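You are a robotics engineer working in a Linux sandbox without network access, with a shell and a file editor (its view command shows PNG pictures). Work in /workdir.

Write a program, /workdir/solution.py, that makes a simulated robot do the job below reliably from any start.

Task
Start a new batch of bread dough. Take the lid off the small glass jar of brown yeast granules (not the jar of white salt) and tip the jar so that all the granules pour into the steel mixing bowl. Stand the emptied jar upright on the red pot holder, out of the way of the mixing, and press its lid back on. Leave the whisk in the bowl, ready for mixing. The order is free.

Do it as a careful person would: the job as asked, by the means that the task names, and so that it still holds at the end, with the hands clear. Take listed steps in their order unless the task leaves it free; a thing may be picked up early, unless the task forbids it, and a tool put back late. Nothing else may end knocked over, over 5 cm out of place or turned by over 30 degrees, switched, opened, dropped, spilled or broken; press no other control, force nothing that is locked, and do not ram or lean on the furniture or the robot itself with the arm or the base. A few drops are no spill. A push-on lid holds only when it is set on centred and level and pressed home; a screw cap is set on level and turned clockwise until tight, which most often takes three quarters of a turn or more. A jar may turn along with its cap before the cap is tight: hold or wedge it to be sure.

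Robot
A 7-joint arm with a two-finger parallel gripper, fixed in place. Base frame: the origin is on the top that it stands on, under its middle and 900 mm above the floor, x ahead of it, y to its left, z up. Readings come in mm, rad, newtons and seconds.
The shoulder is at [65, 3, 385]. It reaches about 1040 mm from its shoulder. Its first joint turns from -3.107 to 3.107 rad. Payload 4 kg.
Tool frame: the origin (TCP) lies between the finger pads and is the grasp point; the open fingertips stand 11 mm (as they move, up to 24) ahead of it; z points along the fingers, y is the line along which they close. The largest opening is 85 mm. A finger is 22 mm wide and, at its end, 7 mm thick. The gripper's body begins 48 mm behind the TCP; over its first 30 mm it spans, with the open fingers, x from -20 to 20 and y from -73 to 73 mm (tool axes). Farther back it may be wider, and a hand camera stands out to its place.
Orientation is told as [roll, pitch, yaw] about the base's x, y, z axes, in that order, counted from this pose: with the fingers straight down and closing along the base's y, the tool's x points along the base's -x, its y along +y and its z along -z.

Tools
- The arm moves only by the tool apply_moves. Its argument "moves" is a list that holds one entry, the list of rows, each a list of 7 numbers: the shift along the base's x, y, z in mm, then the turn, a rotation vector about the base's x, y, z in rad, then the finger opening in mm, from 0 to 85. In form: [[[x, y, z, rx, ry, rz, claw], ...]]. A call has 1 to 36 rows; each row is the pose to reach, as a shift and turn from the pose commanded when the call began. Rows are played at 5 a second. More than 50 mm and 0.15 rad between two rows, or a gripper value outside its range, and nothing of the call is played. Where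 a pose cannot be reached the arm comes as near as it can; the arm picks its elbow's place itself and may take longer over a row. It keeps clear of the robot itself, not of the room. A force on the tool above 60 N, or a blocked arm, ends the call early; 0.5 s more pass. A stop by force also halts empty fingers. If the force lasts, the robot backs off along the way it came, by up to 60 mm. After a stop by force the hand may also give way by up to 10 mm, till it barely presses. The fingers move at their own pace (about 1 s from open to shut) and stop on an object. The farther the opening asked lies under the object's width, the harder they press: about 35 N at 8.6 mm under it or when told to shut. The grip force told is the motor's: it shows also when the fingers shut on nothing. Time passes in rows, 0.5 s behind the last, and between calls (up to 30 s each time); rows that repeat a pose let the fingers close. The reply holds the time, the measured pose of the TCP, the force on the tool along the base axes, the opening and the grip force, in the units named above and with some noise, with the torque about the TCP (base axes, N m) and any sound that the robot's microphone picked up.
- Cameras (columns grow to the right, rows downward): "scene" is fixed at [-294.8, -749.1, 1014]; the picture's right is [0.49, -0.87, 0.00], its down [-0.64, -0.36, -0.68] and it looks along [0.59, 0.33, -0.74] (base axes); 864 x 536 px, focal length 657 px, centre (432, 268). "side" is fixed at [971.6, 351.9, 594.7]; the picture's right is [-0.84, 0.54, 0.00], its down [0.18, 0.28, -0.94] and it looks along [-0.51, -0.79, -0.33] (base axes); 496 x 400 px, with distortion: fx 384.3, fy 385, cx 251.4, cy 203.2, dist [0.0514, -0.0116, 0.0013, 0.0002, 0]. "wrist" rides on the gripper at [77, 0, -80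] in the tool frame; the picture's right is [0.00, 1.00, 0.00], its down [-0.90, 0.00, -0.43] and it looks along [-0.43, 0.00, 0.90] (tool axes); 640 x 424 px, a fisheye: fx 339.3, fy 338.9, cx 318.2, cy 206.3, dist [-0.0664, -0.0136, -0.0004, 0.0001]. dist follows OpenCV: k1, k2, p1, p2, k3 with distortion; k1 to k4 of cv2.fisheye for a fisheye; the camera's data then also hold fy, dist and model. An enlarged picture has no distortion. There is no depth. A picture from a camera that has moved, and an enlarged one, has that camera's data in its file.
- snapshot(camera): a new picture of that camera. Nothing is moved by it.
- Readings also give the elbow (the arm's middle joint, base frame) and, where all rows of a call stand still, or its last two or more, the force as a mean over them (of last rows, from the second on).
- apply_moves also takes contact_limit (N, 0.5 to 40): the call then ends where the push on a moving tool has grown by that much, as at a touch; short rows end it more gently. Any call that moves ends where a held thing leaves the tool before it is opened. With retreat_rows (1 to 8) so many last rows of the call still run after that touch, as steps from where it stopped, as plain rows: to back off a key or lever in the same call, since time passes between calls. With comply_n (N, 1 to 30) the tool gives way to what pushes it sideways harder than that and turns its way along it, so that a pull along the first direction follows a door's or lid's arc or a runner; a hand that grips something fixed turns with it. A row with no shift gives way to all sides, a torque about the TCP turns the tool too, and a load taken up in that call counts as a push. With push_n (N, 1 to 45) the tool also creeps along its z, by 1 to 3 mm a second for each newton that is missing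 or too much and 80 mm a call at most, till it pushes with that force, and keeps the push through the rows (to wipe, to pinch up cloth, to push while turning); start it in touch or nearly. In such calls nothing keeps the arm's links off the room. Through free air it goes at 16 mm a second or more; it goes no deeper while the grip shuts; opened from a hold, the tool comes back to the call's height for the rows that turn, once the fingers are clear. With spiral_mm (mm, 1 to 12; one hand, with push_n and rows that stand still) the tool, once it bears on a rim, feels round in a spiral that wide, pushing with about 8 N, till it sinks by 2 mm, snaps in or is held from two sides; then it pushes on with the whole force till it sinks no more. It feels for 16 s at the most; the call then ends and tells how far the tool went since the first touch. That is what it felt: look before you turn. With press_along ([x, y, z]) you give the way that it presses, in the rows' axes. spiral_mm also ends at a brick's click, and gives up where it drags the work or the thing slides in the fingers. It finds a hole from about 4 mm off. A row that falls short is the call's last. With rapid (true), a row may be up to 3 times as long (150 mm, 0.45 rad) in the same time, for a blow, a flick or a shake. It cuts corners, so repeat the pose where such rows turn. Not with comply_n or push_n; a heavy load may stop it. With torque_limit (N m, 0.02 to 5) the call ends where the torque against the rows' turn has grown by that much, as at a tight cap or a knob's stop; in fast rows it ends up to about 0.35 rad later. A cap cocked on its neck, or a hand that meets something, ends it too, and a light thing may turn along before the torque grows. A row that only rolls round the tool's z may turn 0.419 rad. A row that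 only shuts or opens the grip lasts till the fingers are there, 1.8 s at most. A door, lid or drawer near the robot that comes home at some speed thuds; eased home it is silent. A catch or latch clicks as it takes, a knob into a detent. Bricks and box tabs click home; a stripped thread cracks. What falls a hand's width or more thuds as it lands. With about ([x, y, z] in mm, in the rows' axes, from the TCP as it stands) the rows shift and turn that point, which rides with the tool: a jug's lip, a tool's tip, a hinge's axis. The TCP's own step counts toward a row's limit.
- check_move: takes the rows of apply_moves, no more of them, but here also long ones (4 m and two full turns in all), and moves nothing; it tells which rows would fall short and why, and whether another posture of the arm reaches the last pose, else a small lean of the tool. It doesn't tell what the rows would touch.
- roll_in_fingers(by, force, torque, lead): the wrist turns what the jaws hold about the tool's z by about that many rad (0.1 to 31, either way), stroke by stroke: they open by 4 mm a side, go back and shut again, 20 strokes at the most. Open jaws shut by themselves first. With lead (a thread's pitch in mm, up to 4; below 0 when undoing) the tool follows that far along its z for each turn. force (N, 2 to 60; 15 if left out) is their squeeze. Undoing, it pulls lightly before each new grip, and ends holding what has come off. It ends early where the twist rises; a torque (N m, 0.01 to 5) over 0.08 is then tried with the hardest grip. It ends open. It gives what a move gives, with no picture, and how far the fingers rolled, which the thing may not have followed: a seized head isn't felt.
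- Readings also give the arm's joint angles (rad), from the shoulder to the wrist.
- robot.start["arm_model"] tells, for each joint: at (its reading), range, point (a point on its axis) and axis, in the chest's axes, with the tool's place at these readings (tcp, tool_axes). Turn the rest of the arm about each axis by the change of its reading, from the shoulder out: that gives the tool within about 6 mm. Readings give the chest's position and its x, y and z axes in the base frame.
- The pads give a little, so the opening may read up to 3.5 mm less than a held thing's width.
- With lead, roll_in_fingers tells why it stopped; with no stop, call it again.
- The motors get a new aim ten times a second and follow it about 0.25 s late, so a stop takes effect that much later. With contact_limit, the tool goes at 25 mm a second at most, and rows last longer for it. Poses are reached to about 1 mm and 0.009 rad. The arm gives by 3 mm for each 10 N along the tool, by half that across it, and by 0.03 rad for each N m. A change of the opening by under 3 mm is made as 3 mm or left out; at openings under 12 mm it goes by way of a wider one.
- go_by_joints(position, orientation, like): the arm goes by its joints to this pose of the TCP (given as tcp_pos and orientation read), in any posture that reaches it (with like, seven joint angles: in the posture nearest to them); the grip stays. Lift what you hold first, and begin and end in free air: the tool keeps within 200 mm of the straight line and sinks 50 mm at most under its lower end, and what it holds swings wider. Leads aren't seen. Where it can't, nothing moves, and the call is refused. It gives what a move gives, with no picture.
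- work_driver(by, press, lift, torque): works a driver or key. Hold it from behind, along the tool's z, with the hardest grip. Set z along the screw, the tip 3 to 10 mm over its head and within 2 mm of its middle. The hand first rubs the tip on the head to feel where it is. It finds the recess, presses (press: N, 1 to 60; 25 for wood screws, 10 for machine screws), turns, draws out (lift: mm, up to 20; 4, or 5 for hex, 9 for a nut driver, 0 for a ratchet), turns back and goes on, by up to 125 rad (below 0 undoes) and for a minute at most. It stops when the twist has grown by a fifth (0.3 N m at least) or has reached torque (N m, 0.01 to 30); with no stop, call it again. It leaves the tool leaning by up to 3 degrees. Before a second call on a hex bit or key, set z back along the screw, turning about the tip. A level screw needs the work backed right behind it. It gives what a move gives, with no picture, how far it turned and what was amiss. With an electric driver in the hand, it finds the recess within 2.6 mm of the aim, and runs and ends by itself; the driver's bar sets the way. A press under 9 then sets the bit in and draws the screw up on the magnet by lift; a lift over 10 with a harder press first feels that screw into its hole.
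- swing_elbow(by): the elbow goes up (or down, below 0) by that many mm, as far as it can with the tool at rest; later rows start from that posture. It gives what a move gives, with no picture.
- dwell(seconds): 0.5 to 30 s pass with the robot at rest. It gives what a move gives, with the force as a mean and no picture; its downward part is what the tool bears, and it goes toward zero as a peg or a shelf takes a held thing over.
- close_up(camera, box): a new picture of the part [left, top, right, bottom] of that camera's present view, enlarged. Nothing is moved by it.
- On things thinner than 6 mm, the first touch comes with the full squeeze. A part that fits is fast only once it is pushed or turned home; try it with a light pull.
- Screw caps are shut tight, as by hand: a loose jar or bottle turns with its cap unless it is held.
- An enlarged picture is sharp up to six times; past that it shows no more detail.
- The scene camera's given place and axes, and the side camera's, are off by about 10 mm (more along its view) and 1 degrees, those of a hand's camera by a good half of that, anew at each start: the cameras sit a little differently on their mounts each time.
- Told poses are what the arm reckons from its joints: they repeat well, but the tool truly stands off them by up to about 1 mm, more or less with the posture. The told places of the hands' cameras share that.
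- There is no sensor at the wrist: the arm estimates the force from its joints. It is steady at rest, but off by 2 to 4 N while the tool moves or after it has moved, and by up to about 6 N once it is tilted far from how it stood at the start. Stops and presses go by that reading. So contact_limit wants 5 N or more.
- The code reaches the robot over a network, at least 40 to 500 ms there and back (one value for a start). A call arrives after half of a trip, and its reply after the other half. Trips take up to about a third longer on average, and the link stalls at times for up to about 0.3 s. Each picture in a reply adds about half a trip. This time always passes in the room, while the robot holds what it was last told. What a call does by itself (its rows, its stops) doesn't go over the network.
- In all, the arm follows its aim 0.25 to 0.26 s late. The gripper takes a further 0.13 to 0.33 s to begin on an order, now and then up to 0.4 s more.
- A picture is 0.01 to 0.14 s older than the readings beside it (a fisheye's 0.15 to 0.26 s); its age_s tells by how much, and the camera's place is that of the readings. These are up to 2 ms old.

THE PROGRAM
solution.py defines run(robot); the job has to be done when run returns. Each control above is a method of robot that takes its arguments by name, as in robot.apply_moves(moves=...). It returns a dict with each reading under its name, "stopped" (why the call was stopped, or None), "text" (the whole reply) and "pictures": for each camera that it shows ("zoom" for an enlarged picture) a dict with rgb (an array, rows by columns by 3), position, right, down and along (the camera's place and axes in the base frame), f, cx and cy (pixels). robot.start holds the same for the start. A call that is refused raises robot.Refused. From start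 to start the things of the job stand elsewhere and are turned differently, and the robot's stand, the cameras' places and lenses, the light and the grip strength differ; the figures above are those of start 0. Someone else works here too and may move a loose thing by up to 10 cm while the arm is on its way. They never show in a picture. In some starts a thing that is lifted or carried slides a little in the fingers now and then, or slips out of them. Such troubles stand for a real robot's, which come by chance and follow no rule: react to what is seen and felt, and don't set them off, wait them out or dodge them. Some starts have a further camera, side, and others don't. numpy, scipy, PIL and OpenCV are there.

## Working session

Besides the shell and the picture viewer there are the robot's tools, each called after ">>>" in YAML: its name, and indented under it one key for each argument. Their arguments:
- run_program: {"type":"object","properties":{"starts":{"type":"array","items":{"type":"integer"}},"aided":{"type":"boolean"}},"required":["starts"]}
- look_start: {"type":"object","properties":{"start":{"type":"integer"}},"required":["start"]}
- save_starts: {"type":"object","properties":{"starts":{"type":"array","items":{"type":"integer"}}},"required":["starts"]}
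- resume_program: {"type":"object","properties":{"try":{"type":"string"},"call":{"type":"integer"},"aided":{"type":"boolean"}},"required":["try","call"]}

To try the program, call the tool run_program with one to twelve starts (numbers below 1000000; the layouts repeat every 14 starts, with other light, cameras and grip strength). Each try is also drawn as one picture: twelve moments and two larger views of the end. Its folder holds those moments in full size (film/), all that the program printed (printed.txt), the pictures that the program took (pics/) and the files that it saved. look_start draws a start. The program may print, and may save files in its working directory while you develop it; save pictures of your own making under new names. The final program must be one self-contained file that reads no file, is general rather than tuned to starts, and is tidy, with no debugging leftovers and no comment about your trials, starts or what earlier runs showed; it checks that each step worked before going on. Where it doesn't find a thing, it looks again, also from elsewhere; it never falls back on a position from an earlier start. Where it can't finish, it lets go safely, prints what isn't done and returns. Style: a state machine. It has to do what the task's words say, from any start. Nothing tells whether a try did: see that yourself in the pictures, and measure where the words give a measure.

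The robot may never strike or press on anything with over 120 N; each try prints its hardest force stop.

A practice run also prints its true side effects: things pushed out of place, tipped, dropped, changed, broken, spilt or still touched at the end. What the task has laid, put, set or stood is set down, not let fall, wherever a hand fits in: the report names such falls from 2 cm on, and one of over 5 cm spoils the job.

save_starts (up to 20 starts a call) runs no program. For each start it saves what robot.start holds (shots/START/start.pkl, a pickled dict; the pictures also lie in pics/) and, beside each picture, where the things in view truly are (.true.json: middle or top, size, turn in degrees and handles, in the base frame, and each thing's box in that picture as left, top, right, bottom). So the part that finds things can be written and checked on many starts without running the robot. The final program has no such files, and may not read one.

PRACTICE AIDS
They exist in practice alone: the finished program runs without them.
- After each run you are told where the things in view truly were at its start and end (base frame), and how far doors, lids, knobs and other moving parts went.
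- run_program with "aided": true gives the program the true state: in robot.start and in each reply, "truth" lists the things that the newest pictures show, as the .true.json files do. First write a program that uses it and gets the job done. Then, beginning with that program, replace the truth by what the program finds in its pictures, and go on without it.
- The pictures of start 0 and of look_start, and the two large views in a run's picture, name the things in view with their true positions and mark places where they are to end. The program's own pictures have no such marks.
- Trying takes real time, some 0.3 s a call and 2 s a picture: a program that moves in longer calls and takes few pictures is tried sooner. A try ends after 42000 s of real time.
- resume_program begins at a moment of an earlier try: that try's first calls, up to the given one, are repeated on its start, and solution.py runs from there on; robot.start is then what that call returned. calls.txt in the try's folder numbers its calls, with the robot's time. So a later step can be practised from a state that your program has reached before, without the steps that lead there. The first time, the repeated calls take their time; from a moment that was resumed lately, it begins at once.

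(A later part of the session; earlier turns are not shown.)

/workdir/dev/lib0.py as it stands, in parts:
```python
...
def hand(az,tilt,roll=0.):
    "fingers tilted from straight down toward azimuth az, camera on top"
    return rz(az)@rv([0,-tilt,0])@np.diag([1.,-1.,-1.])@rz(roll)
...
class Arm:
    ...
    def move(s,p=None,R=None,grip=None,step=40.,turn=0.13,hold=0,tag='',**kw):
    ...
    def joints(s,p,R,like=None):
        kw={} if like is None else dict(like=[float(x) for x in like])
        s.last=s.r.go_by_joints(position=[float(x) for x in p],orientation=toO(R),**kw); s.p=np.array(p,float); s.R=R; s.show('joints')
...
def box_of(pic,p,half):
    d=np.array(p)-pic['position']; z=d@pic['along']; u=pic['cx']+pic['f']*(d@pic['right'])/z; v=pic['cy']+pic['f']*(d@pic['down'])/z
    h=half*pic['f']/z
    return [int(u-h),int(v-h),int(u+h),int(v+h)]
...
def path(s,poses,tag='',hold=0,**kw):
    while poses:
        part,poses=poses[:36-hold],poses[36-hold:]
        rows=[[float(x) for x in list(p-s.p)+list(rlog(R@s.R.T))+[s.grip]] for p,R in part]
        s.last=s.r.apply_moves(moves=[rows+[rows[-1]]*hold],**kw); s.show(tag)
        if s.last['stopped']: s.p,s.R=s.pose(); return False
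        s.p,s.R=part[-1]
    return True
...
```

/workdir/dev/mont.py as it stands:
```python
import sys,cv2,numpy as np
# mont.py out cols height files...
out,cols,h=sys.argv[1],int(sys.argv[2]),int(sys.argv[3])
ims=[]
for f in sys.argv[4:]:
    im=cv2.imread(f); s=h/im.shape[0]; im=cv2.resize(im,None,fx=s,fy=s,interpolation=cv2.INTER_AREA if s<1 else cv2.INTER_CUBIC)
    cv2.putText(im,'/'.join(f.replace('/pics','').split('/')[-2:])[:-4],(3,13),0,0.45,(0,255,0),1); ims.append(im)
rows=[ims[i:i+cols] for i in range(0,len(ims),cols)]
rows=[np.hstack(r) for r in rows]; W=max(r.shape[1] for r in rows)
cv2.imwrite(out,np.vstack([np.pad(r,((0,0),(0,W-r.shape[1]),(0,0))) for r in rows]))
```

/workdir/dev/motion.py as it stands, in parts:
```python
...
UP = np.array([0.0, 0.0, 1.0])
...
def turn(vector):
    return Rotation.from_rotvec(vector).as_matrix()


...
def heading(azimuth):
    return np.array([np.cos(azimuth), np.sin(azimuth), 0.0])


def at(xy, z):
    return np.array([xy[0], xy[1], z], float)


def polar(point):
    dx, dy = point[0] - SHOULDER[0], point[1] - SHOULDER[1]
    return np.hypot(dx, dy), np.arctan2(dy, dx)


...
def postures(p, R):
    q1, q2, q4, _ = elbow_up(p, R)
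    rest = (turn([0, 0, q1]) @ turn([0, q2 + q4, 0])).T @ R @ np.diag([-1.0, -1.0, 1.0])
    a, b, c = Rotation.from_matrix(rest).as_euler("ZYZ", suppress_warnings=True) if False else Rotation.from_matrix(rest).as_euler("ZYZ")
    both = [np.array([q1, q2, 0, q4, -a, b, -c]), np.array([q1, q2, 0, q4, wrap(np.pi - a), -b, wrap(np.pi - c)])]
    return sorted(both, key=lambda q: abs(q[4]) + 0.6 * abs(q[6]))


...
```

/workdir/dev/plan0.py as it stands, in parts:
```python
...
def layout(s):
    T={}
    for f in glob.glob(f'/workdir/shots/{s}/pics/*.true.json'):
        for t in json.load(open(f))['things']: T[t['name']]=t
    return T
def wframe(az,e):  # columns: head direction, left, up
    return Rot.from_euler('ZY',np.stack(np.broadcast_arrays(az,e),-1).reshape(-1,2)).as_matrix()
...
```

View /tmp/v/a.png

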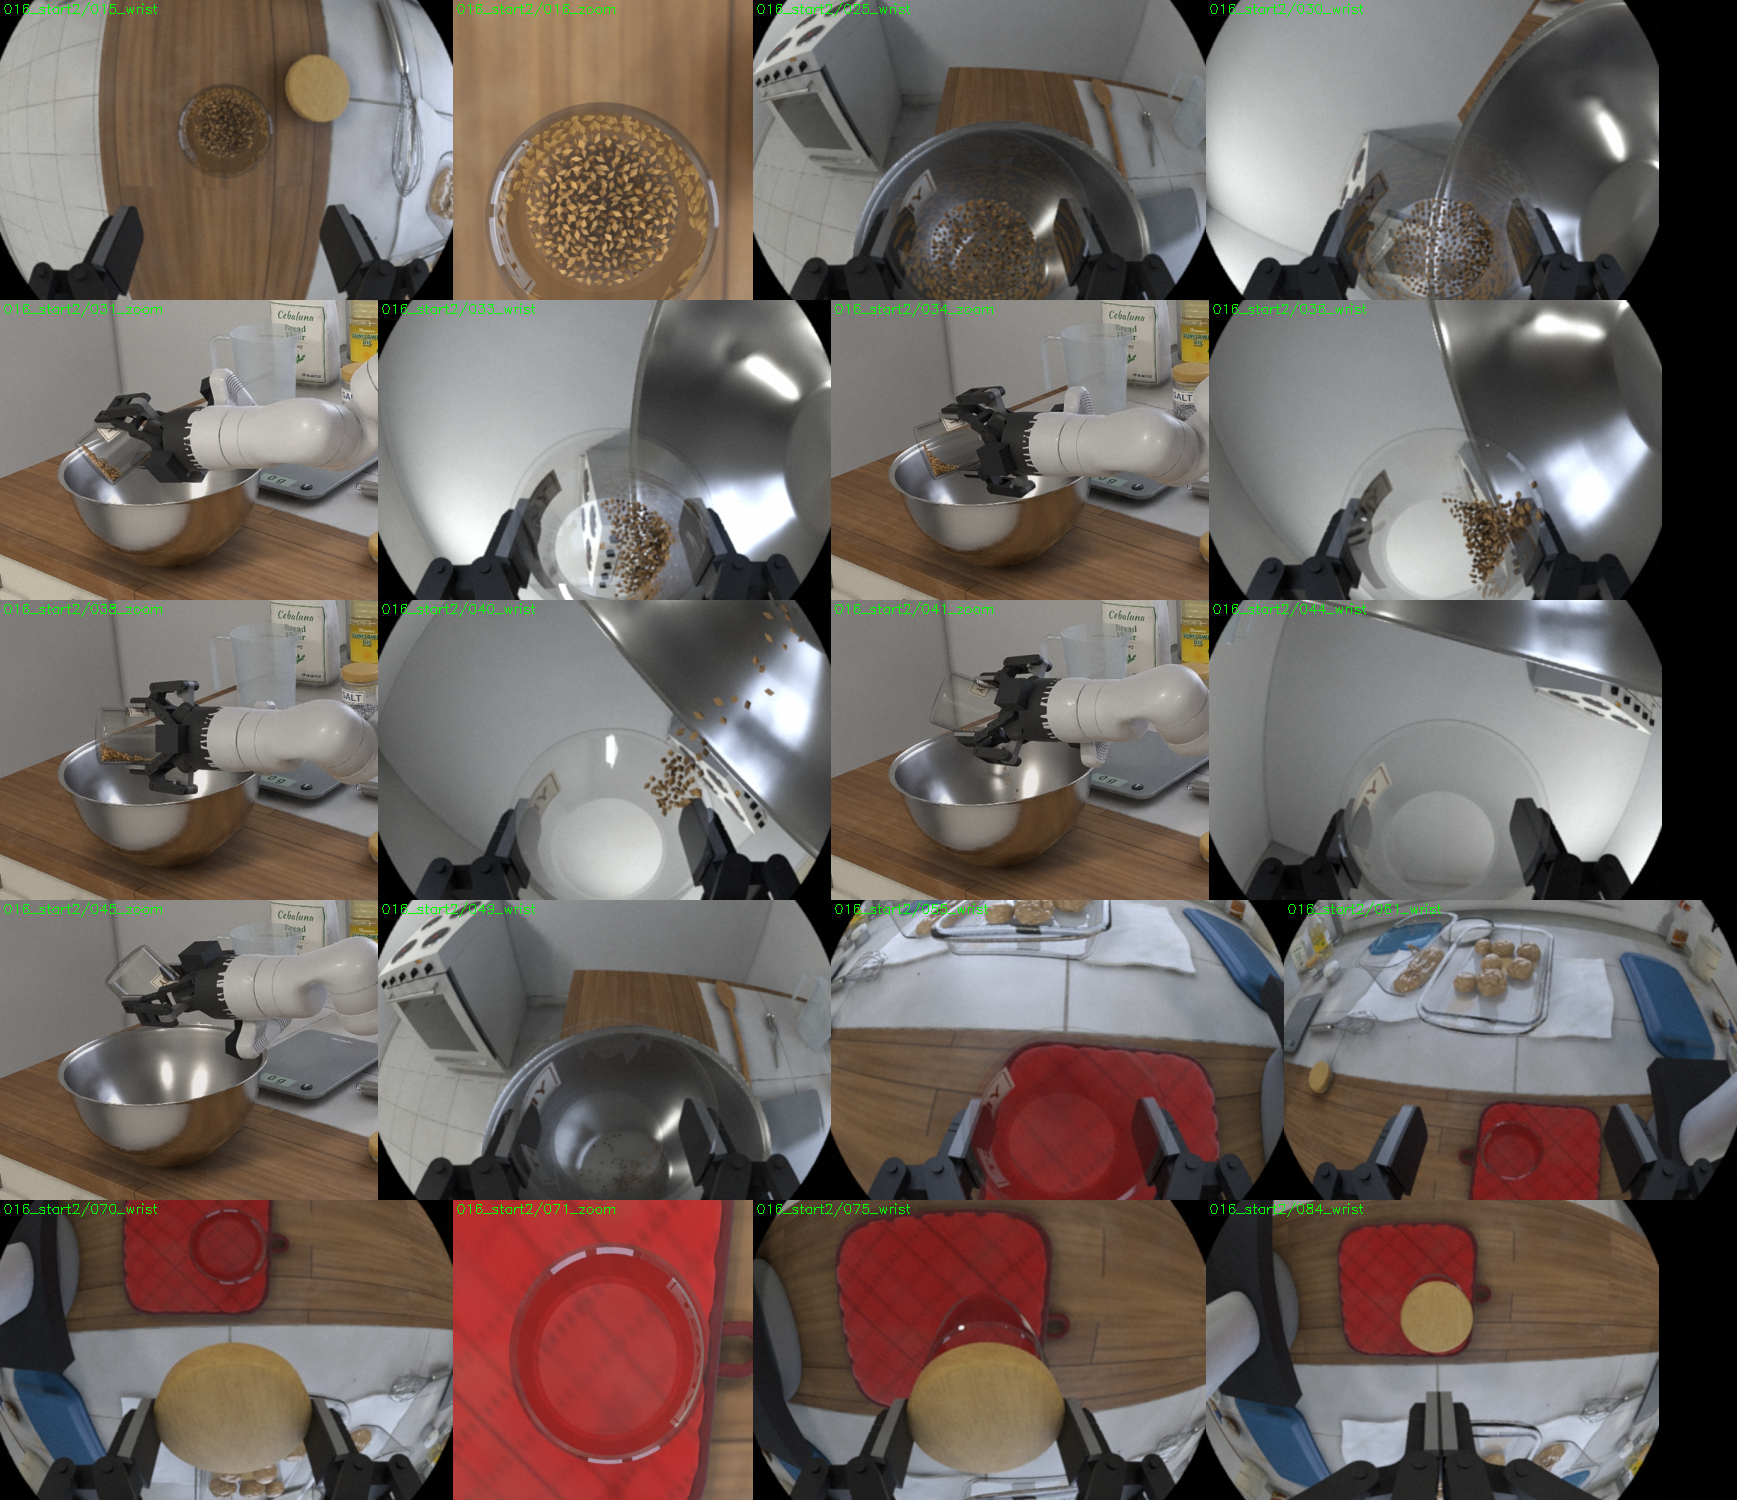

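```bash
cd /workdir; cat > /tmp/lay.py <<'E'
import sys; sys.path.insert(0,'/workdir/dev')
from plan0 import *
for s in range(14):
    T=layout(s); out=[]
    for n in ('pot holder','dried yeast jar','steel mixing bowl'):
        c=T[n]['centre']; out.append('%4.0f/%4.0f'%(np.hypot(c[0]-60,c[1]),np.degrees(np.arctan2(c[1],c[0]-60))))
    w=T['whisk']; H=w['handles'][0]; az=np.degrees(np.arctan2(H[1],H[0]-60))
    print(s,*out,'H %4.0f/%4.0f'%(np.hypot(H[0]-60,H[1]),az),'yaw-az %4.0f'%((w['yaw']-az)%360),T['dried yeast jar']['size'],T['steel mixing bowl']['size'],w['size'],T['pot holder']['size'],T['lid']['size'] if 'lid' in T else '')
print(layout(0)['whisk'])
E
python3 /tmp/lay.py; python3 dev/plan0.py
```

```text
0  243/ -72  614/ -54 1010/ -49 H  811/ -72 yaw-az  127 [70.0, 70.0, 74.0] [260.0, 256.0, 125.0] [289.0, 56.0, 53.0] [182.0, 201.0, 12.0] 
1  284/   7  640/   0  913/   4 H  798/ -17 yaw-az  197 [70.0, 70.0, 74.0] [260.0, 256.0, 125.0] [289.0, 56.0, 53.0] [182.0, 201.0, 12.0] 
2  233/  -1  640/   0  933/   3 H  798/ -17 yaw-az  197 [70.0, 70.0, 74.0] [260.0, 256.0, 125.0] [289.0, 56.0, 53.0] [182.0, 201.0, 12.0] 
3  333/   5  590/   0  840/  -1 H  750/ -18 yaw-az  198 [70.0, 70.0, 74.0] [260.0, 256.0, 125.0] [289.0, 56.0, 53.0] [182.0, 201.0, 12.0] 
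4  364/   3  640/   0  890/  -1 H  798/ -17 yaw-az  197 [70.0, 70.0, 74.0] [260.0, 256.0, 125.0] [289.0, 56.0, 53.0] [182.0, 201.0, 12.0] 
5  265/   2  690/   0  893/   2 H  846/ -16 yaw-az  196 [70.0, 70.0, 74.0] [260.0, 256.0, 125.0] [289.0, 56.0, 53.0] [182.0, 201.0, 12.0] 
6  471/  -4  690/   0  983/   1 H  846/ -16 yaw-az  196 [70.0, 70.0, 74.0] [260.0, 256.0, 125.0] [289.0, 56.0, 53.0] [182.0, 201.0, 12.0] 
7  389/   2  690/   0  993/   2 H  846/ -16 yaw-az  196 [70.0, 70.0, 74.0] [260.0, 256.0, 125.0] [289.0, 56.0, 53.0] [182.0, 201.0, 12.0] [70.0, 70.0, 25.0]
8  380/   8  540/   0  790/  -1 H  703/ -19 yaw-az  199 [70.0, 70.0, 74.0] [260.0, 256.0, 125.0] [289.0, 56.0, 53.0] [182.0, 201.0, 12.0] 
9  285/  54  559/  49  910/  50 H  707/  30 yaw-az  195 [70.0, 70.0, 74.0] [260.0, 256.0, 125.0] [289.0, 56.0, 53.0] [182.0, 201.0, 12.0] 
10  472/  -8  642/  -4  941/  -2 H  814/ -20 yaw-az  200 [70.0, 70.0, 74.0] [260.0, 256.0, 125.0] [289.0, 56.0, 53.0] [182.0, 201.0, 12.0] 
11  322/   4  590/   0  840/  -1 H  750/ -18 yaw-az  198 [70.0, 70.0, 74.0] [260.0, 256.0, 125.0] [289.0, 56.0, 53.0] [182.0, 201.0, 12.0] 
12  372/   0  642/  -4  892/  -4 H  803/ -23 yaw-az  281 [70.0, 70.0, 74.0] [260.0, 256.0, 125.0] [289.0, 56.0, 53.0] [182.0, 201.0, 12.0] [70.0, 70.0, 25.0]
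13  249/  32  508/  44  923/  47 H  754/   7 yaw-az  129 [70.0, 70.0, 74.0] [260.0, 256.0, 125.0] [289.0, 56.0, 53.0] [182.0, 201.0, 12.0] 
{'name': 'whisk', 'centre': [355.0, -704.0, 27.0], 'size': [289.0, 56.0, 53.0], 'yaw': 55.0, 'tilt': 0, 'foot_top_z': [0.0, 53.0], 'handles': [[311.0, -771.0, 14.0]], 'box': [546, 346, 649, 488]}
0 1010 -1023.3 {'t': -40, 'cam': 3, 's': 30, 'psi': 70, 'az': 170, 'rho': 40, 'm0': 27, 'm1': -56, 'gap': 14, 'tilt': 70}
    regrasp 28.0 {'t': 10, 'cam': 3, 's': -40, 'psi': 40, 'az': 10, 'rho': -70, 'm0': 160, 'm1': 37, 'gap': 23, 'tilt': 69}
1 913 27.5 {'t': -30, 'cam': 3, 's': 30, 'psi': 55, 'az': 130, 'rho': -40, 'm0': 108, 'm1': 36, 'gap': 16, 'tilt': 67}
    regrasp 31.0 {'t': 0, 'cam': 0, 's': -40, 'psi': 40, 'az': 60, 'rho': -50, 'm0': 216, 'm1': 36, 'gap': 22, 'tilt': 58}
2 933 21.9 {'t': -30, 'cam': 3, 's': 30, 'psi': 70, 'az': 240, 'rho': 50, 'm0': 108, 'm1': 32, 'gap': 13, 'tilt': 68}
    regrasp 31.0 {'t': 0, 'cam': 0, 's': -40, 'psi': 40, 'az': 70, 'rho': -50, 'm0': 216, 'm1': 37, 'gap': 22, 'tilt': 58}
3 840 32.5 {'t': -20, 'cam': 0, 's': 30, 'psi': 55, 'az': 170, 'rho': 0, 'm0': 111, 'm1': 36, 'gap': 20, 'tilt': 46}
    regrasp 33.0 {'t': 0, 'cam': 0, 's': -40, 'psi': 40, 'az': 70, 'rho': -30, 'm0': 216, 'm1': 41, 'gap': 23, 'tilt': 43}
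4 890 30.5 {'t': -40, 'cam': 3, 's': 30, 'psi': 55, 'az': 170, 'rho': 0, 'm0': 142, 'm1': 34, 'gap': 18, 'tilt': 66}
    regrasp 32.0 {'t': 0, 'cam': 0, 's': -40, 'psi': 40, 'az': 70, 'rho': -40, 'm0': 216, 'm1': 41, 'gap': 23, 'tilt': 50}
5 893 30.5 {'t': -40, 'cam': 3, 's': 30, 'psi': 55, 'az': 180, 'rho': 0, 'm0': 97, 'm1': 35, 'gap': 18, 'tilt': 66}
    regrasp 32.0 {'t': 0, 'cam': 0, 's': -40, 'psi': 40, 'az': 70, 'rho': -40, 'm0': 216, 'm1': 35, 'gap': 23, 'tilt': 50}
6 983 -1002.9 {'t': -30, 'cam': 3, 's': 30, 'psi': 70, 'az': 240, 'rho': 50, 'm0': 61, 'm1': -18, 'gap': 13, 'tilt': 68}
    regrasp 29.0 {'t': 10, 'cam': 0, 's': -40, 'psi': 40, 'az': 60, 'rho': -60, 'm0': 160, 'm1': 36, 'gap': 18, 'tilt': 61}
7 993 -1007.8 {'t': -30, 'cam': 3, 's': 30, 'psi': 70, 'az': 240, 'rho': 50, 'm0': 62, 'm1': -28, 'gap': 13, 'tilt': 68}
    regrasp 28.5 {'t': 10, 'cam': 0, 's': -40, 'psi': 40, 'az': 70, 'rho': -60, 'm0': 160, 'm1': 32, 'gap': 18, 'tilt': 61}
8 790 34.0 {'t': -20, 'cam': 0, 's': -40, 'psi': 40, 'az': 160, 'rho': 0, 'm0': 92, 'm1': 36, 'gap': 26, 'tilt': 52}
    regrasp 34.0 {'t': -20, 'cam': 0, 's': -40, 'psi': 40, 'az': 160, 'rho': 0, 'm0': 161, 'm1': 36, 'gap': 26, 'tilt': 52}
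9 910 29.9 {'t': -10, 'cam': 0, 's': -40, 'psi': 40, 'az': 140, 'rho': -50, 'm0': 40, 'm1': 56, 'gap': 15, 'tilt': 64}
    regrasp 31.0 {'t': 0, 'cam': 0, 's': -40, 'psi': 40, 'az': 110, 'rho': -50, 'm0': 216, 'm1': 46, 'gap': 22, 'tilt': 58}
10 941 17.7 {'t': -30, 'cam': 3, 's': 30, 'psi': 70, 'az': 120, 'rho': -50, 'm0': 88, 'm1': 23, 'gap': 13, 'tilt': 68}
    regrasp 31.0 {'t': 0, 'cam': 0, 's': -40, 'psi': 40, 'az': 70, 'rho': -50, 'm0': 216, 'm1': 33, 'gap': 22, 'tilt': 58}
11 840 32.5 {'t': -20, 'cam': 0, 's': 30, 'psi': 55, 'az': 170, 'rho': 0, 'm0': 111, 'm1': 36, 'gap': 20, 'tilt': 46}
    regrasp 33.0 {'t': 0, 'cam': 0, 's': -40, 'psi': 40, 'az': 70, 'rho': -30, 'm0': 216, 'm1': 41, 'gap': 23, 'tilt': 43}Traceback (most recent call last):
  File "/workdir/dev/plan0.py", line 56, in <module>
    print(s,round(np.hypot(b[0]-60,b[1])),*search(H,np.radians(w['yaw']),b,range(-50,51,10)))
                                           ~~~~~~^^^^^^^^^^^^^^^^^^^^^^^^^^^^^^^^^^^^^^^^^^^
  File "/workdir/dev/plan0.py", line 52, in search
    return max(out,key=lambda o:o[0])
ValueError: max() iterable argument is empty
```

```bash
cd /workdir; python3 dev/mont.py /tmp/v/a.png 4 310 $(for i in 0 1 2 3 4 5 6 7 8 9 10 11 12 13; do echo shots/$i/pics/000_scene.png; done) 2>&1 || ls shots/0/pics
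```

```text
(no output)
```

View /tmp/v/a.png

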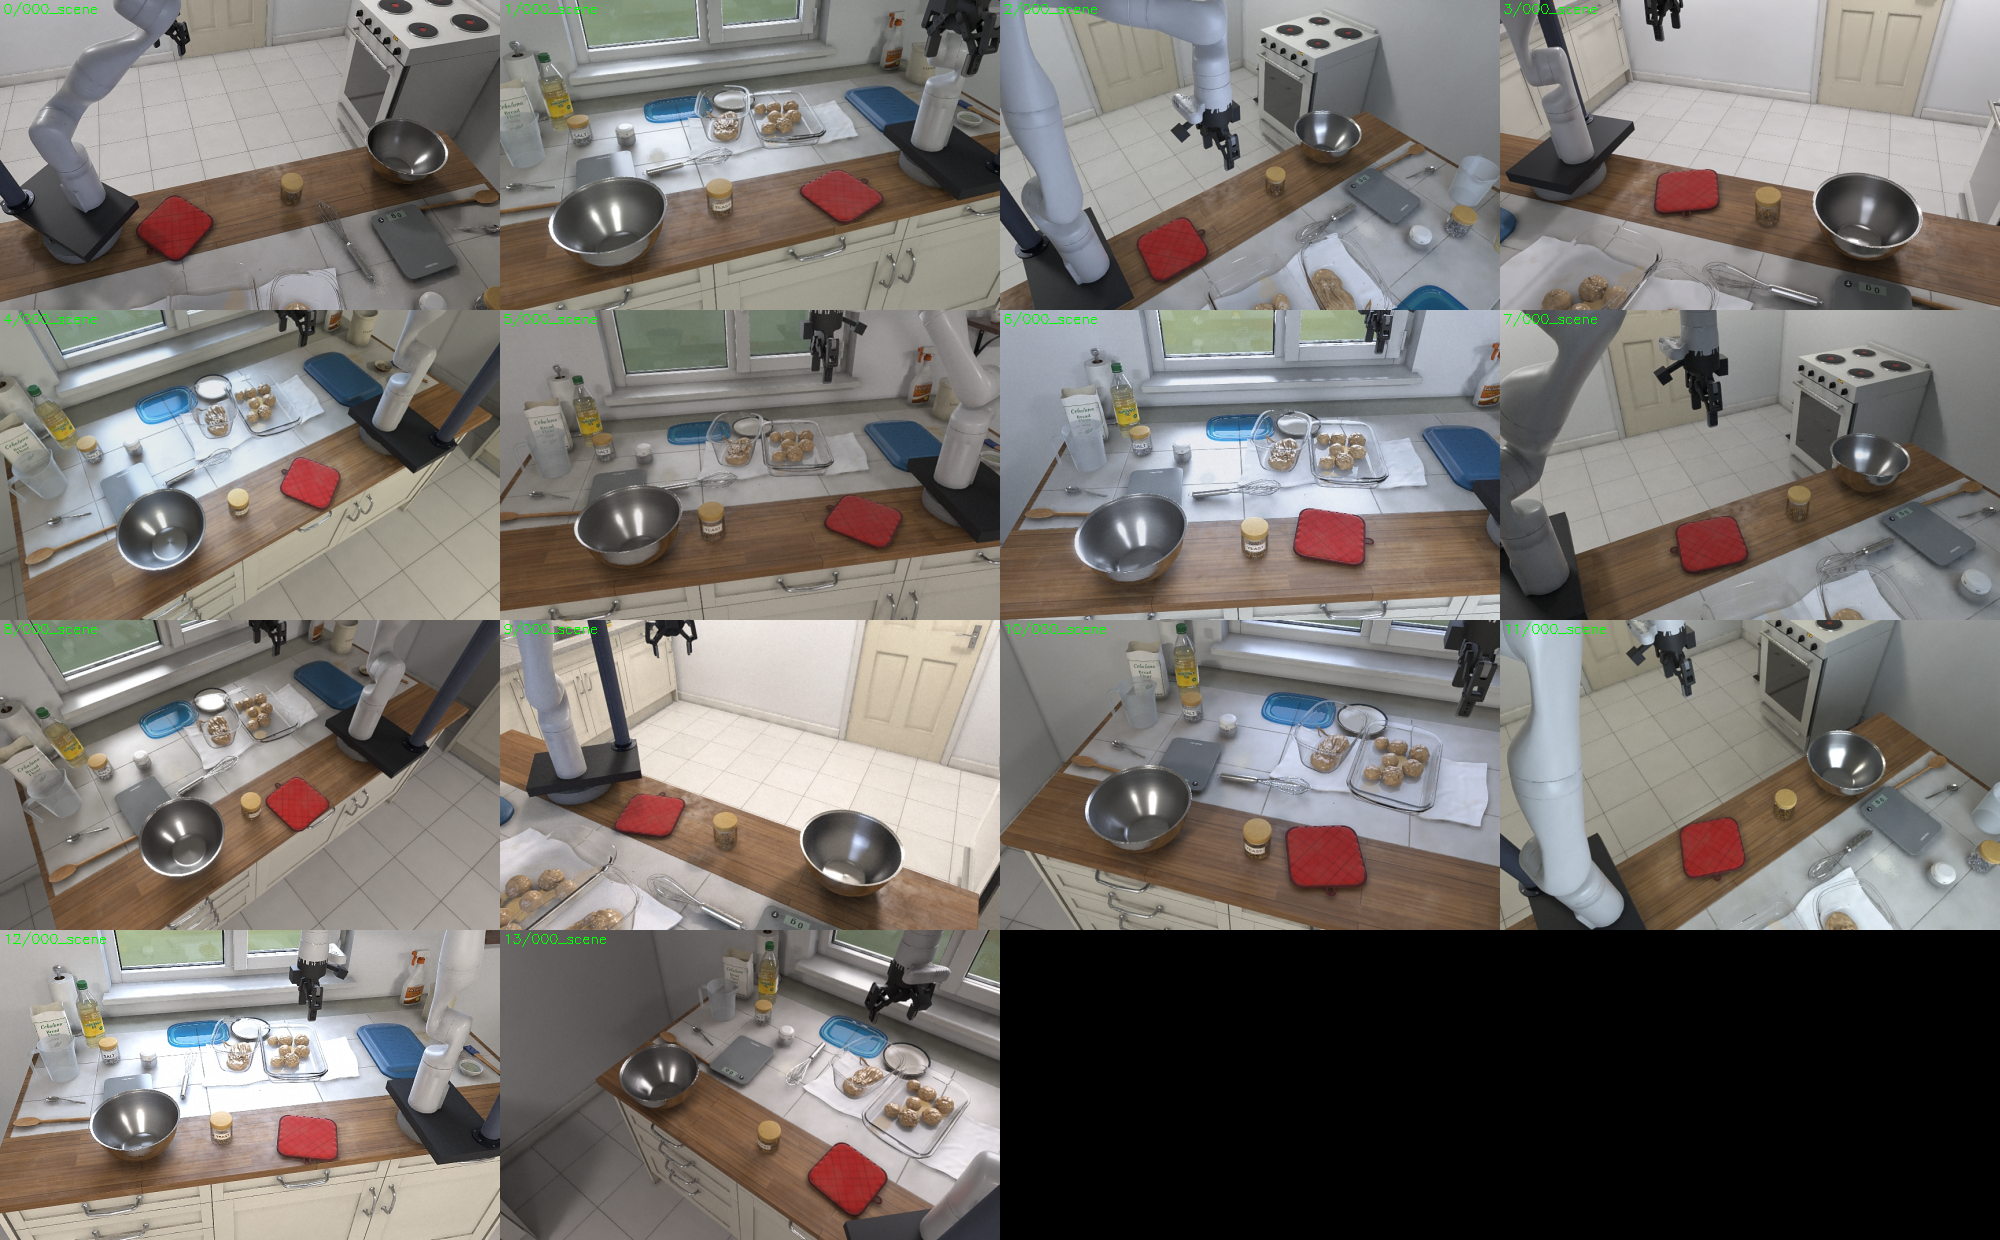

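```bash
cd /workdir; cat > solution.py <<'E'
import sys,os,time
sys.path.insert(0,'/workdir/dev')
from lib0 import *
from motion import *
from plan0 import wframe
def run(robot):
    a=Arm(robot); a.quiet=True; a.q=False
    T={t['name']:t for t in robot.start['truth']}
    b=at(T['steel mixing bowl']['centre'],0); w=T['whisk']; H=np.array(w['handles'][0]); yaw=np.radians(w['yaw'])
    rb=polar(b)[0]
    t,cam,s,psi,az,rho=(-20,np.pi,-30,40,160,0) if rb<800 else (-40,np.pi,30,55,170,0) if rb<900 else (-30,np.pi,30,55,130,-40)
    psi,az,rho=np.radians([psi,az,rho])
    W0=wframe(yaw,-0.06)[0]
    R=hand(yaw,np.radians(t),cam); g=H+s*W0[:,0]; p=g-(10-6*abs(np.sin(np.radians(t))))*R[:,2]
    hc=np.array([93*np.sin(psi),110-93*np.cos(psi)]); rim=np.array([-122,137.]); e=np.arctan2(rim[1]-hc[1],hc[0]-rim[0])
    W=wframe(az,e)[0]@turn([rho,0,0]); C=b+hc[0]*heading(az)+hc[1]*UP
    R1=W@W0.T@R; p1=C+W@(W0.T@(p-H)-[195,0,0])
    def jump(p,R): a.joints(p,R,postures(p,R)[0])
    def tr(tag):
        r=robot.snapshot(camera='scene'); q={t['name']:t for t in r['truth']}; w=q['whisk']
        print(tag,w['centre'],w['yaw'],w['tilt'],w['handles'],'in hand',a.R.T@(np.array(w['handles'][0])-a.p),a.R.T@(np.array(w['centre'])-a.p),'bowl',q['steel mixing bowl']['centre'],q['steel mixing bowl']['tilt']); return r['pictures']['scene']
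    jump(p+[0,0,220],R); a.move(p+[0,0,70],grip=45); robot.snapshot(camera='wrist'); a.move(p+[0,0,15]); a.move(p,step=4,contact_limit=8,hold=2,tag='down'); tr('before'); a.move(grip=0,hold=2,tag='grip'); tr('gripped'); robot.snapshot(camera='wrist')
    a.move(p+[0,0,60],step=15,hold=3,tag='lift'); tr('lifted'); robot.snapshot(camera='wrist')
    a.move(at(p,260),step=25); a.move(at(p1,260),R1,step=25,turn=.08); tr('over')
    a.move(p1+[0,0,30],step=20); a.move(p1+[0,0,4],step=5,contact_limit=8,hold=2,tag='place'); sc=tr('placed'); robot.snapshot(camera='wrist'); robot.close_up(camera='scene',box=box_of(sc,b+[0,0,120],220))
    a.move(grip=24,hold=2); tr('loose'); a.move(grip=45,hold=2); tr('open'); robot.close_up(camera='scene',box=box_of(sc,b+[0,0,120],220))
    a.move(a.p-50*a.R[:,2]+[0,0,20],step=15); a.move(a.p+[0,0,120]); tr('end'); robot.snapshot(camera='wrist'); robot.close_up(camera='scene',box=box_of(sc,b+[0,0,120],220))
E
```

```text
(no output)
```

>>> run_program:
  starts: [8,4,1]
  aided: true

```text
start 8: the program ran to its end; ended at 45 s after 30 calls; force stops 0; side effects: none; picture: runs/018_start8/film.png
truly, at the start (base frame, mm): dried yeast jar middle [600.0, 0.0, 37.0], turned 180.0 degrees; steel mixing bowl middle [850.0, -10.0, 63.0], turned 180.0 degrees; pot holder middle [436.0, 54.0, 6.0], turned -175.0 degrees; whisk middle [645.0, -230.0, 27.0], turned 180.0 degrees
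truly, at the end (base frame, mm): dried yeast jar middle [600.0, 0.0, 37.0], turned 180.0 degrees; steel mixing bowl middle [845.0, -8.0, 63.0], turned 180.0 degrees; pot holder middle [436.0, 54.0, 6.0], turned -175.0 degrees; whisk middle [885.0, -24.0, 103.0], turned 159.0 degrees; kitchen scale middle [895.0, -250.0, 9.0], turned -177.0 degrees; wooden spoon middle [1110.0, -165.0, 8.0], turned -4.0 degrees; lid middle [600.0, 0.0, 77.0], turned 180.0 degrees; teaspoon middle [1110.0, -265.0, 7.0], turned -15.0 degrees
truly, parts that move: dial turns from 0 (shut) to 355 (open) degrees: 0 at the start, 0 to 0 on the way, 0 at the end; top left bench unit drawer slides from 0 (shut) to 475 (open) mm: 0 at the start, 0 to 0 on the way, 0 at the end; second left bench unit drawer slides from 0 (shut) to 475 (open) mm: 0 at the start, 0 to 0 on the way, 0 at the end; kitchen scale tare button slides from 0 (shut) to 2 (open) mm: -0 at the start, -0 to -0 on the way, -0 at the end
joints 9.3 [752.3, -228.6, 238.9] [-0.002, 0.347, 3.138] F [-0.1, 0.4, -1.5] T [-0.14, -0.15, 0.0] g 85.2 0.0
down 14.8 [752.6, -228.3, 23.6] [-0.002, 0.349, 3.138] F [-2.4, 1.6, 3.0] T [0.06, -0.15, 0.2] g 45.6 0.9
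before [645.0, -230.0, 27.0] 180.0 0 [[725.0, -228.0, 14.0]] in hand [-27.52  -0.    -3.98] [-98.25   2.   -43.56] bowl [850.0, -10.0, 63.0] 0
grip 17.5 [754.2, -228.2, 25.9] [0.0, 0.358, 3.14] F [-0.3, 1.6, 5.3] T [0.12, -0.03, 0.19] g 20.8 22.9
gripped [645.0, -230.0, 27.0] 180.0 0 [[725.0, -228.0, 14.0]] in hand [-27.52  -0.    -3.98] [-98.25   2.   -43.56] bowl [850.0, -10.0, 63.0] 0
lift 20.8 [752.2, -228.3, 79.5] [0.0, 0.354, 3.138] F [0.8, 1.0, -2.2] T [0.01, -0.05, -0.06] g 20.8 23.1
lifted [643.0, -230.0, 81.0] 180.0 0 [[723.0, -228.0, 68.0]] in hand [-31.46  -0.     0.97] [-102.19    2.    -38.61] bowl [850.0, -10.0, 63.0] 0
over [888.0, -24.0, 199.0] 159.0 34 [[957.0, -48.0, 233.0]] in hand [-32.58  -0.89   2.25] [-104.45    0.16  -34.17] bowl [850.0, -10.0, 63.0] 0
place 31.8 [974.4, -55.7, 158.2] [0.004, 0.904, 2.794] F [1.8, -0.1, 2.9] T [0.02, 0.07, 0.2] g 20.8 23.0
placed [886.0, -24.0, 102.0] 159.0 31 [[957.0, -48.0, 133.0]] in hand [-28.37  -0.89  -1.06] [-99.05   0.84 -40.81] bowl [845.0, -8.0, 63.0] 0
loose [885.0, -24.0, 103.0] 159.0 31 [[956.0, -49.0, 133.0]] in hand [-28.74   0.39  -1.53] [-98.84   1.18 -42.16] bowl [845.0, -8.0, 63.0] 0
open [885.0, -24.0, 103.0] 159.0 31 [[956.0, -49.0, 133.0]] in hand [-28.74   0.39  -1.53] [-98.84   1.18 -42.16] bowl [845.0, -8.0, 63.0] 0
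end [885.0, -24.0, 103.0] 159.0 31 [[956.0, -49.0, 133.0]] in hand [-138.8     0.39  134.99] [-208.9     1.18   94.36] bowl [845.0, -8.0, 63.0] 0

start 4: the program ran to its end; ended at 38 s after 30 calls; force stops 0; side effects: none; picture: runs/018_start4/film.png
truly, at the start (base frame, mm): dried yeast jar middle [700.0, 0.0, 37.0], turned 180.0 degrees; steel mixing bowl middle [950.0, -10.0, 63.0], turned 180.0 degrees; pot holder middle [423.0, 21.0, 6.0], turned -147.0 degrees; whisk middle [745.0, -230.0, 27.0], turned 180.0 degrees
truly, at the end (base frame, mm): dried yeast jar middle [700.0, 0.0, 37.0], turned 180.0 degrees; steel mixing bowl middle [946.0, -10.0, 63.0], turned 180.0 degrees; pot holder middle [423.0, 21.0, 6.0], turned -147.0 degrees; whisk middle [978.0, -16.0, 108.0], turned 169.0 degrees; lid middle [700.0, 0.0, 77.0], turned 180.0 degrees; kitchen scale middle [995.0, -250.0, 9.0], turned -177.0 degrees; wooden spoon middle [1210.0, -165.0, 8.0], turned -4.0 degrees; top left bench unit drawer middle [1050.0, -100.0, -121.0], slid to 0.0 (shut 0.0, open 475.0)
truly, parts that move: dial turns from 0 (shut) to 355 (open) degrees: 0 at the start, 0 to 0 on the way, 0 at the end; top left bench unit drawer slides from 0 (shut) to 475 (open) mm: 0 at the start, 0 to 0 on the way, 0 at the end; middle bench cupboard drawer slides from 0 (shut) to 475 (open) mm: 0 at the start, 0 to 0 on the way, 0 at the end; kitchen scale tare button slides from 0 (shut) to 2 (open) mm: -0 at the start, -0 to -0 on the way, -0 at the end; second left bench unit drawer slides from 0 (shut) to 475 (open) mm: 0 at the start, 0 to 0 on the way, 0 at the end
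joints 11.1 [791.1, -227.8, 240.7] [-0.004, 0.697, 3.14] F [1.2, 0.2, -0.4] T [0.04, 0.06, -0.1] g 85.3 0.1
down 16.0 [791.6, -228.7, 23.8] [0.001, 0.7, -3.14] F [-0.2, 1.2, 4.6] T [-0.23, 0.11, -0.08] g 45.6 1.1
before [745.0, -230.0, 27.0] 180.0 0 [[825.0, -228.0, 14.0]] in hand [21.78 -0.   26.77] [-31.14   2.   -34.61] bowl [950.0, -10.0, 63.0] 0
grip 18.1 [792.4, -230.3, 25.6] [0.0, 0.705, -3.14] F [-0.3, 0.6, 5.6] T [-0.23, -0.14, -0.18] g 20.5 36.4
gripped [745.0, -231.0, 27.0] 180.0 1 [[825.0, -230.0, 14.0]] in hand [21.78  2.   26.77] [-31.14   3.   -34.61] bowl [950.0, -10.0, 63.0] 0
lift 20.5 [791.3, -228.1, 80.3] [-0.005, 0.698, 3.14] F [0.9, -1.3, -1.2] T [0.18, -0.01, 0.03] g 20.5 37.1
lifted [744.0, -229.0, 82.0] 180.0 1 [[824.0, -228.0, 69.0]] in hand [17.8  -0.   29.96] [-35.12   1.   -31.42] bowl [950.0, -10.0, 63.0] 0
over [978.0, -16.0, 240.0] 169.0 25 [[1055.0, -28.0, 263.0]] in hand [17.4  -0.51 30.96] [-35.83   1.05 -30.4 ] bowl [950.0, -10.0, 63.0] 0
place 30.7 [1021.2, -22.6, 127.4] [0.007, 1.143, 2.971] F [1.0, 0.7, 3.0] T [-0.11, -0.07, -0.15] g 20.5 36.5
placed [978.0, -16.0, 110.0] 169.0 24 [[1055.0, -29.0, 131.0]] in hand [20.03  0.48 29.96] [-31.46   1.05 -32.4 ] bowl [946.0, -10.0, 63.0] 0
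loose [978.0, -16.0, 108.0] 169.0 25 [[1055.0, -29.0, 131.0]] in hand [20.03  0.48 29.96] [-33.28   1.05 -31.57] bowl [946.0, -10.0, 63.0] 0
open [978.0, -16.0, 108.0] 169.0 25 [[1055.0, -29.0, 131.0]] in hand [20.03  0.48 29.96] [-33.28   1.05 -31.57] bowl [946.0, -10.0, 63.0] 0
end [978.0, -16.0, 108.0] 169.0 25 [[1055.0, -29.0, 131.0]] in hand [-107.37    0.48  138.  ] [-160.68    1.05   76.48] bowl [946.0, -10.0, 63.0] 0

start 1: the program ran to its end; ended at 48 s after 30 calls; force stops 0; side effects: none; picture: runs/018_start1/film.png
truly, at the start (base frame, mm): dried yeast jar middle [700.0, 0.0, 37.0], turned 180.0 degrees; steel mixing bowl middle [971.0, 57.0, 63.0], turned -179.0 degrees; pot holder middle [342.0, 34.0, 6.0], turned 110.0 degrees; whisk middle [745.0, -230.0, 27.0], turned 180.0 degrees
truly, at the end (base frame, mm): dried yeast jar middle [700.0, 0.0, 37.0], turned 180.0 degrees; steel mixing bowl middle [969.0, 61.0, 63.0], turned -177.0 degrees; pot holder middle [342.0, 34.0, 6.0], turned 110.0 degrees; whisk middle [988.0, 29.0, 105.0], turned 127.0 degrees; kitchen scale tare button middle [936.0, -167.0, 19.0], slid to -0.0 (shut 0.0, open 2.0); lid middle [700.0, 0.0, 77.0], turned 180.0 degrees; kitchen scale middle [995.0, -250.0, 9.0], turned -177.0 degrees; wooden spoon middle [1210.0, -165.0, 8.0], turned -4.0 degrees; top left bench unit drawer middle [1050.0, -100.0, -121.0], slid to 0.0 (shut 0.0, open 475.0)
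truly, parts that move: dial turns from 0 (shut) to 355 (open) degrees: 0 at the start, 0 to 0 on the way, 0 at the end; top left bench unit drawer slides from 0 (shut) to 475 (open) mm: 0 at the start, 0 to 0 on the way, 0 at the end; middle bench cupboard drawer slides from 0 (shut) to 475 (open) mm: 0 at the start, 0 to 0 on the way, 0 at the end; kitchen scale tare button slides from 0 (shut) to 2 (open) mm: -0 at the start, -0 to -0 on the way, -0 at the end; second left bench unit drawer slides from 0 (shut) to 475 (open) mm: 0 at the start, 0 to 0 on the way, 0 at the end
joints 6.2 [791.6, -227.5, 241.9] [-0.002, 0.524, 3.14] F [-1.0, 2.2, 0.1] T [-0.17, -0.07, -0.04] g 85.2 0.0
down 12.3 [792.6, -228.2, 24.7] [0.0, 0.527, 3.14] F [-1.4, 2.7, 3.5] T [-0.07, 0.09, -0.02] g 45.5 0.6
before [745.0, -230.0, 27.0] 180.0 0 [[825.0, -228.0, 14.0]] in hand [25.03 -0.   23.53] [-37.75   2.   -27.73] bowl [971.0, 57.0, 63.0] 0
grip 15.5 [793.0, -227.2, 26.9] [-0.001, 0.53, 3.141] F [-3.7, 4.0, 7.1] T [-0.17, -0.12, -0.24] g 20.5 25.9
gripped [745.0, -229.0, 27.0] 180.0 0 [[825.0, -228.0, 14.0]] in hand [25.03 -0.   23.53] [-37.75   1.   -27.73] bowl [971.0, 57.0, 63.0] 0
lift 19.2 [791.0, -227.8, 81.6] [-0.002, 0.524, 3.14] F [-0.5, 2.2, 0.4] T [-0.07, -0.08, 0.05] g 20.5 25.7
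lifted [743.0, -230.0, 81.0] 179.0 0 [[823.0, -228.0, 69.0]] in hand [20.8  -0.   26.86] [-42.48   2.   -23.53] bowl [971.0, 57.0, 63.0] 0
over [986.0, 32.0, 240.0] 127.0 46 [[1040.0, -23.0, 265.0]] in hand [22.69  1.3  26.51] [-40.04   2.24 -24.78] bowl [971.0, 57.0, 63.0] 0
place 33.9 [1014.5, -0.8, 126.6] [-1.0, 0.78, 1.744] F [0.8, -1.7, 1.4] T [0.24, -0.22, 0.27] g 20.5 25.6
placed [986.0, 32.0, 108.0] 128.0 45 [[1042.0, -22.0, 131.0]] in hand [22.7  -0.63 27.81] [-38.17   0.66 -25.8 ] bowl [969.0, 61.0, 63.0] 0
loose [988.0, 29.0, 105.0] 127.0 52 [[1042.0, -25.0, 131.0]] in hand [24.79  1.4  28.5 ] [-37.94   3.61 -22.17] bowl [969.0, 61.0, 63.0] 0
open [988.0, 29.0, 105.0] 127.0 52 [[1042.0, -25.0, 131.0]] in hand [24.79  1.4  28.5 ] [-37.94   3.61 -22.17] bowl [969.0, 61.0, 63.0] 0
end [988.0, 29.0, 105.0] 127.0 52 [[1042.0, -25.0, 131.0]] in hand [-73.87  84.8  132.46] [-136.6    87.01   81.79] bowl [969.0, 61.0, 63.0] 0
```

```bash
cd /workdir; python3 dev/mont.py /tmp/v/a.png 5 260 $(for s in 8 4 1; do ls runs/018_start$s/pics/*wrist.png runs/018_start$s/pics/*zoom.png | sort | grep -v 000_ | sed -n '1p;3p;4p;5p;8p'; done)
```

```text
(no output)
```

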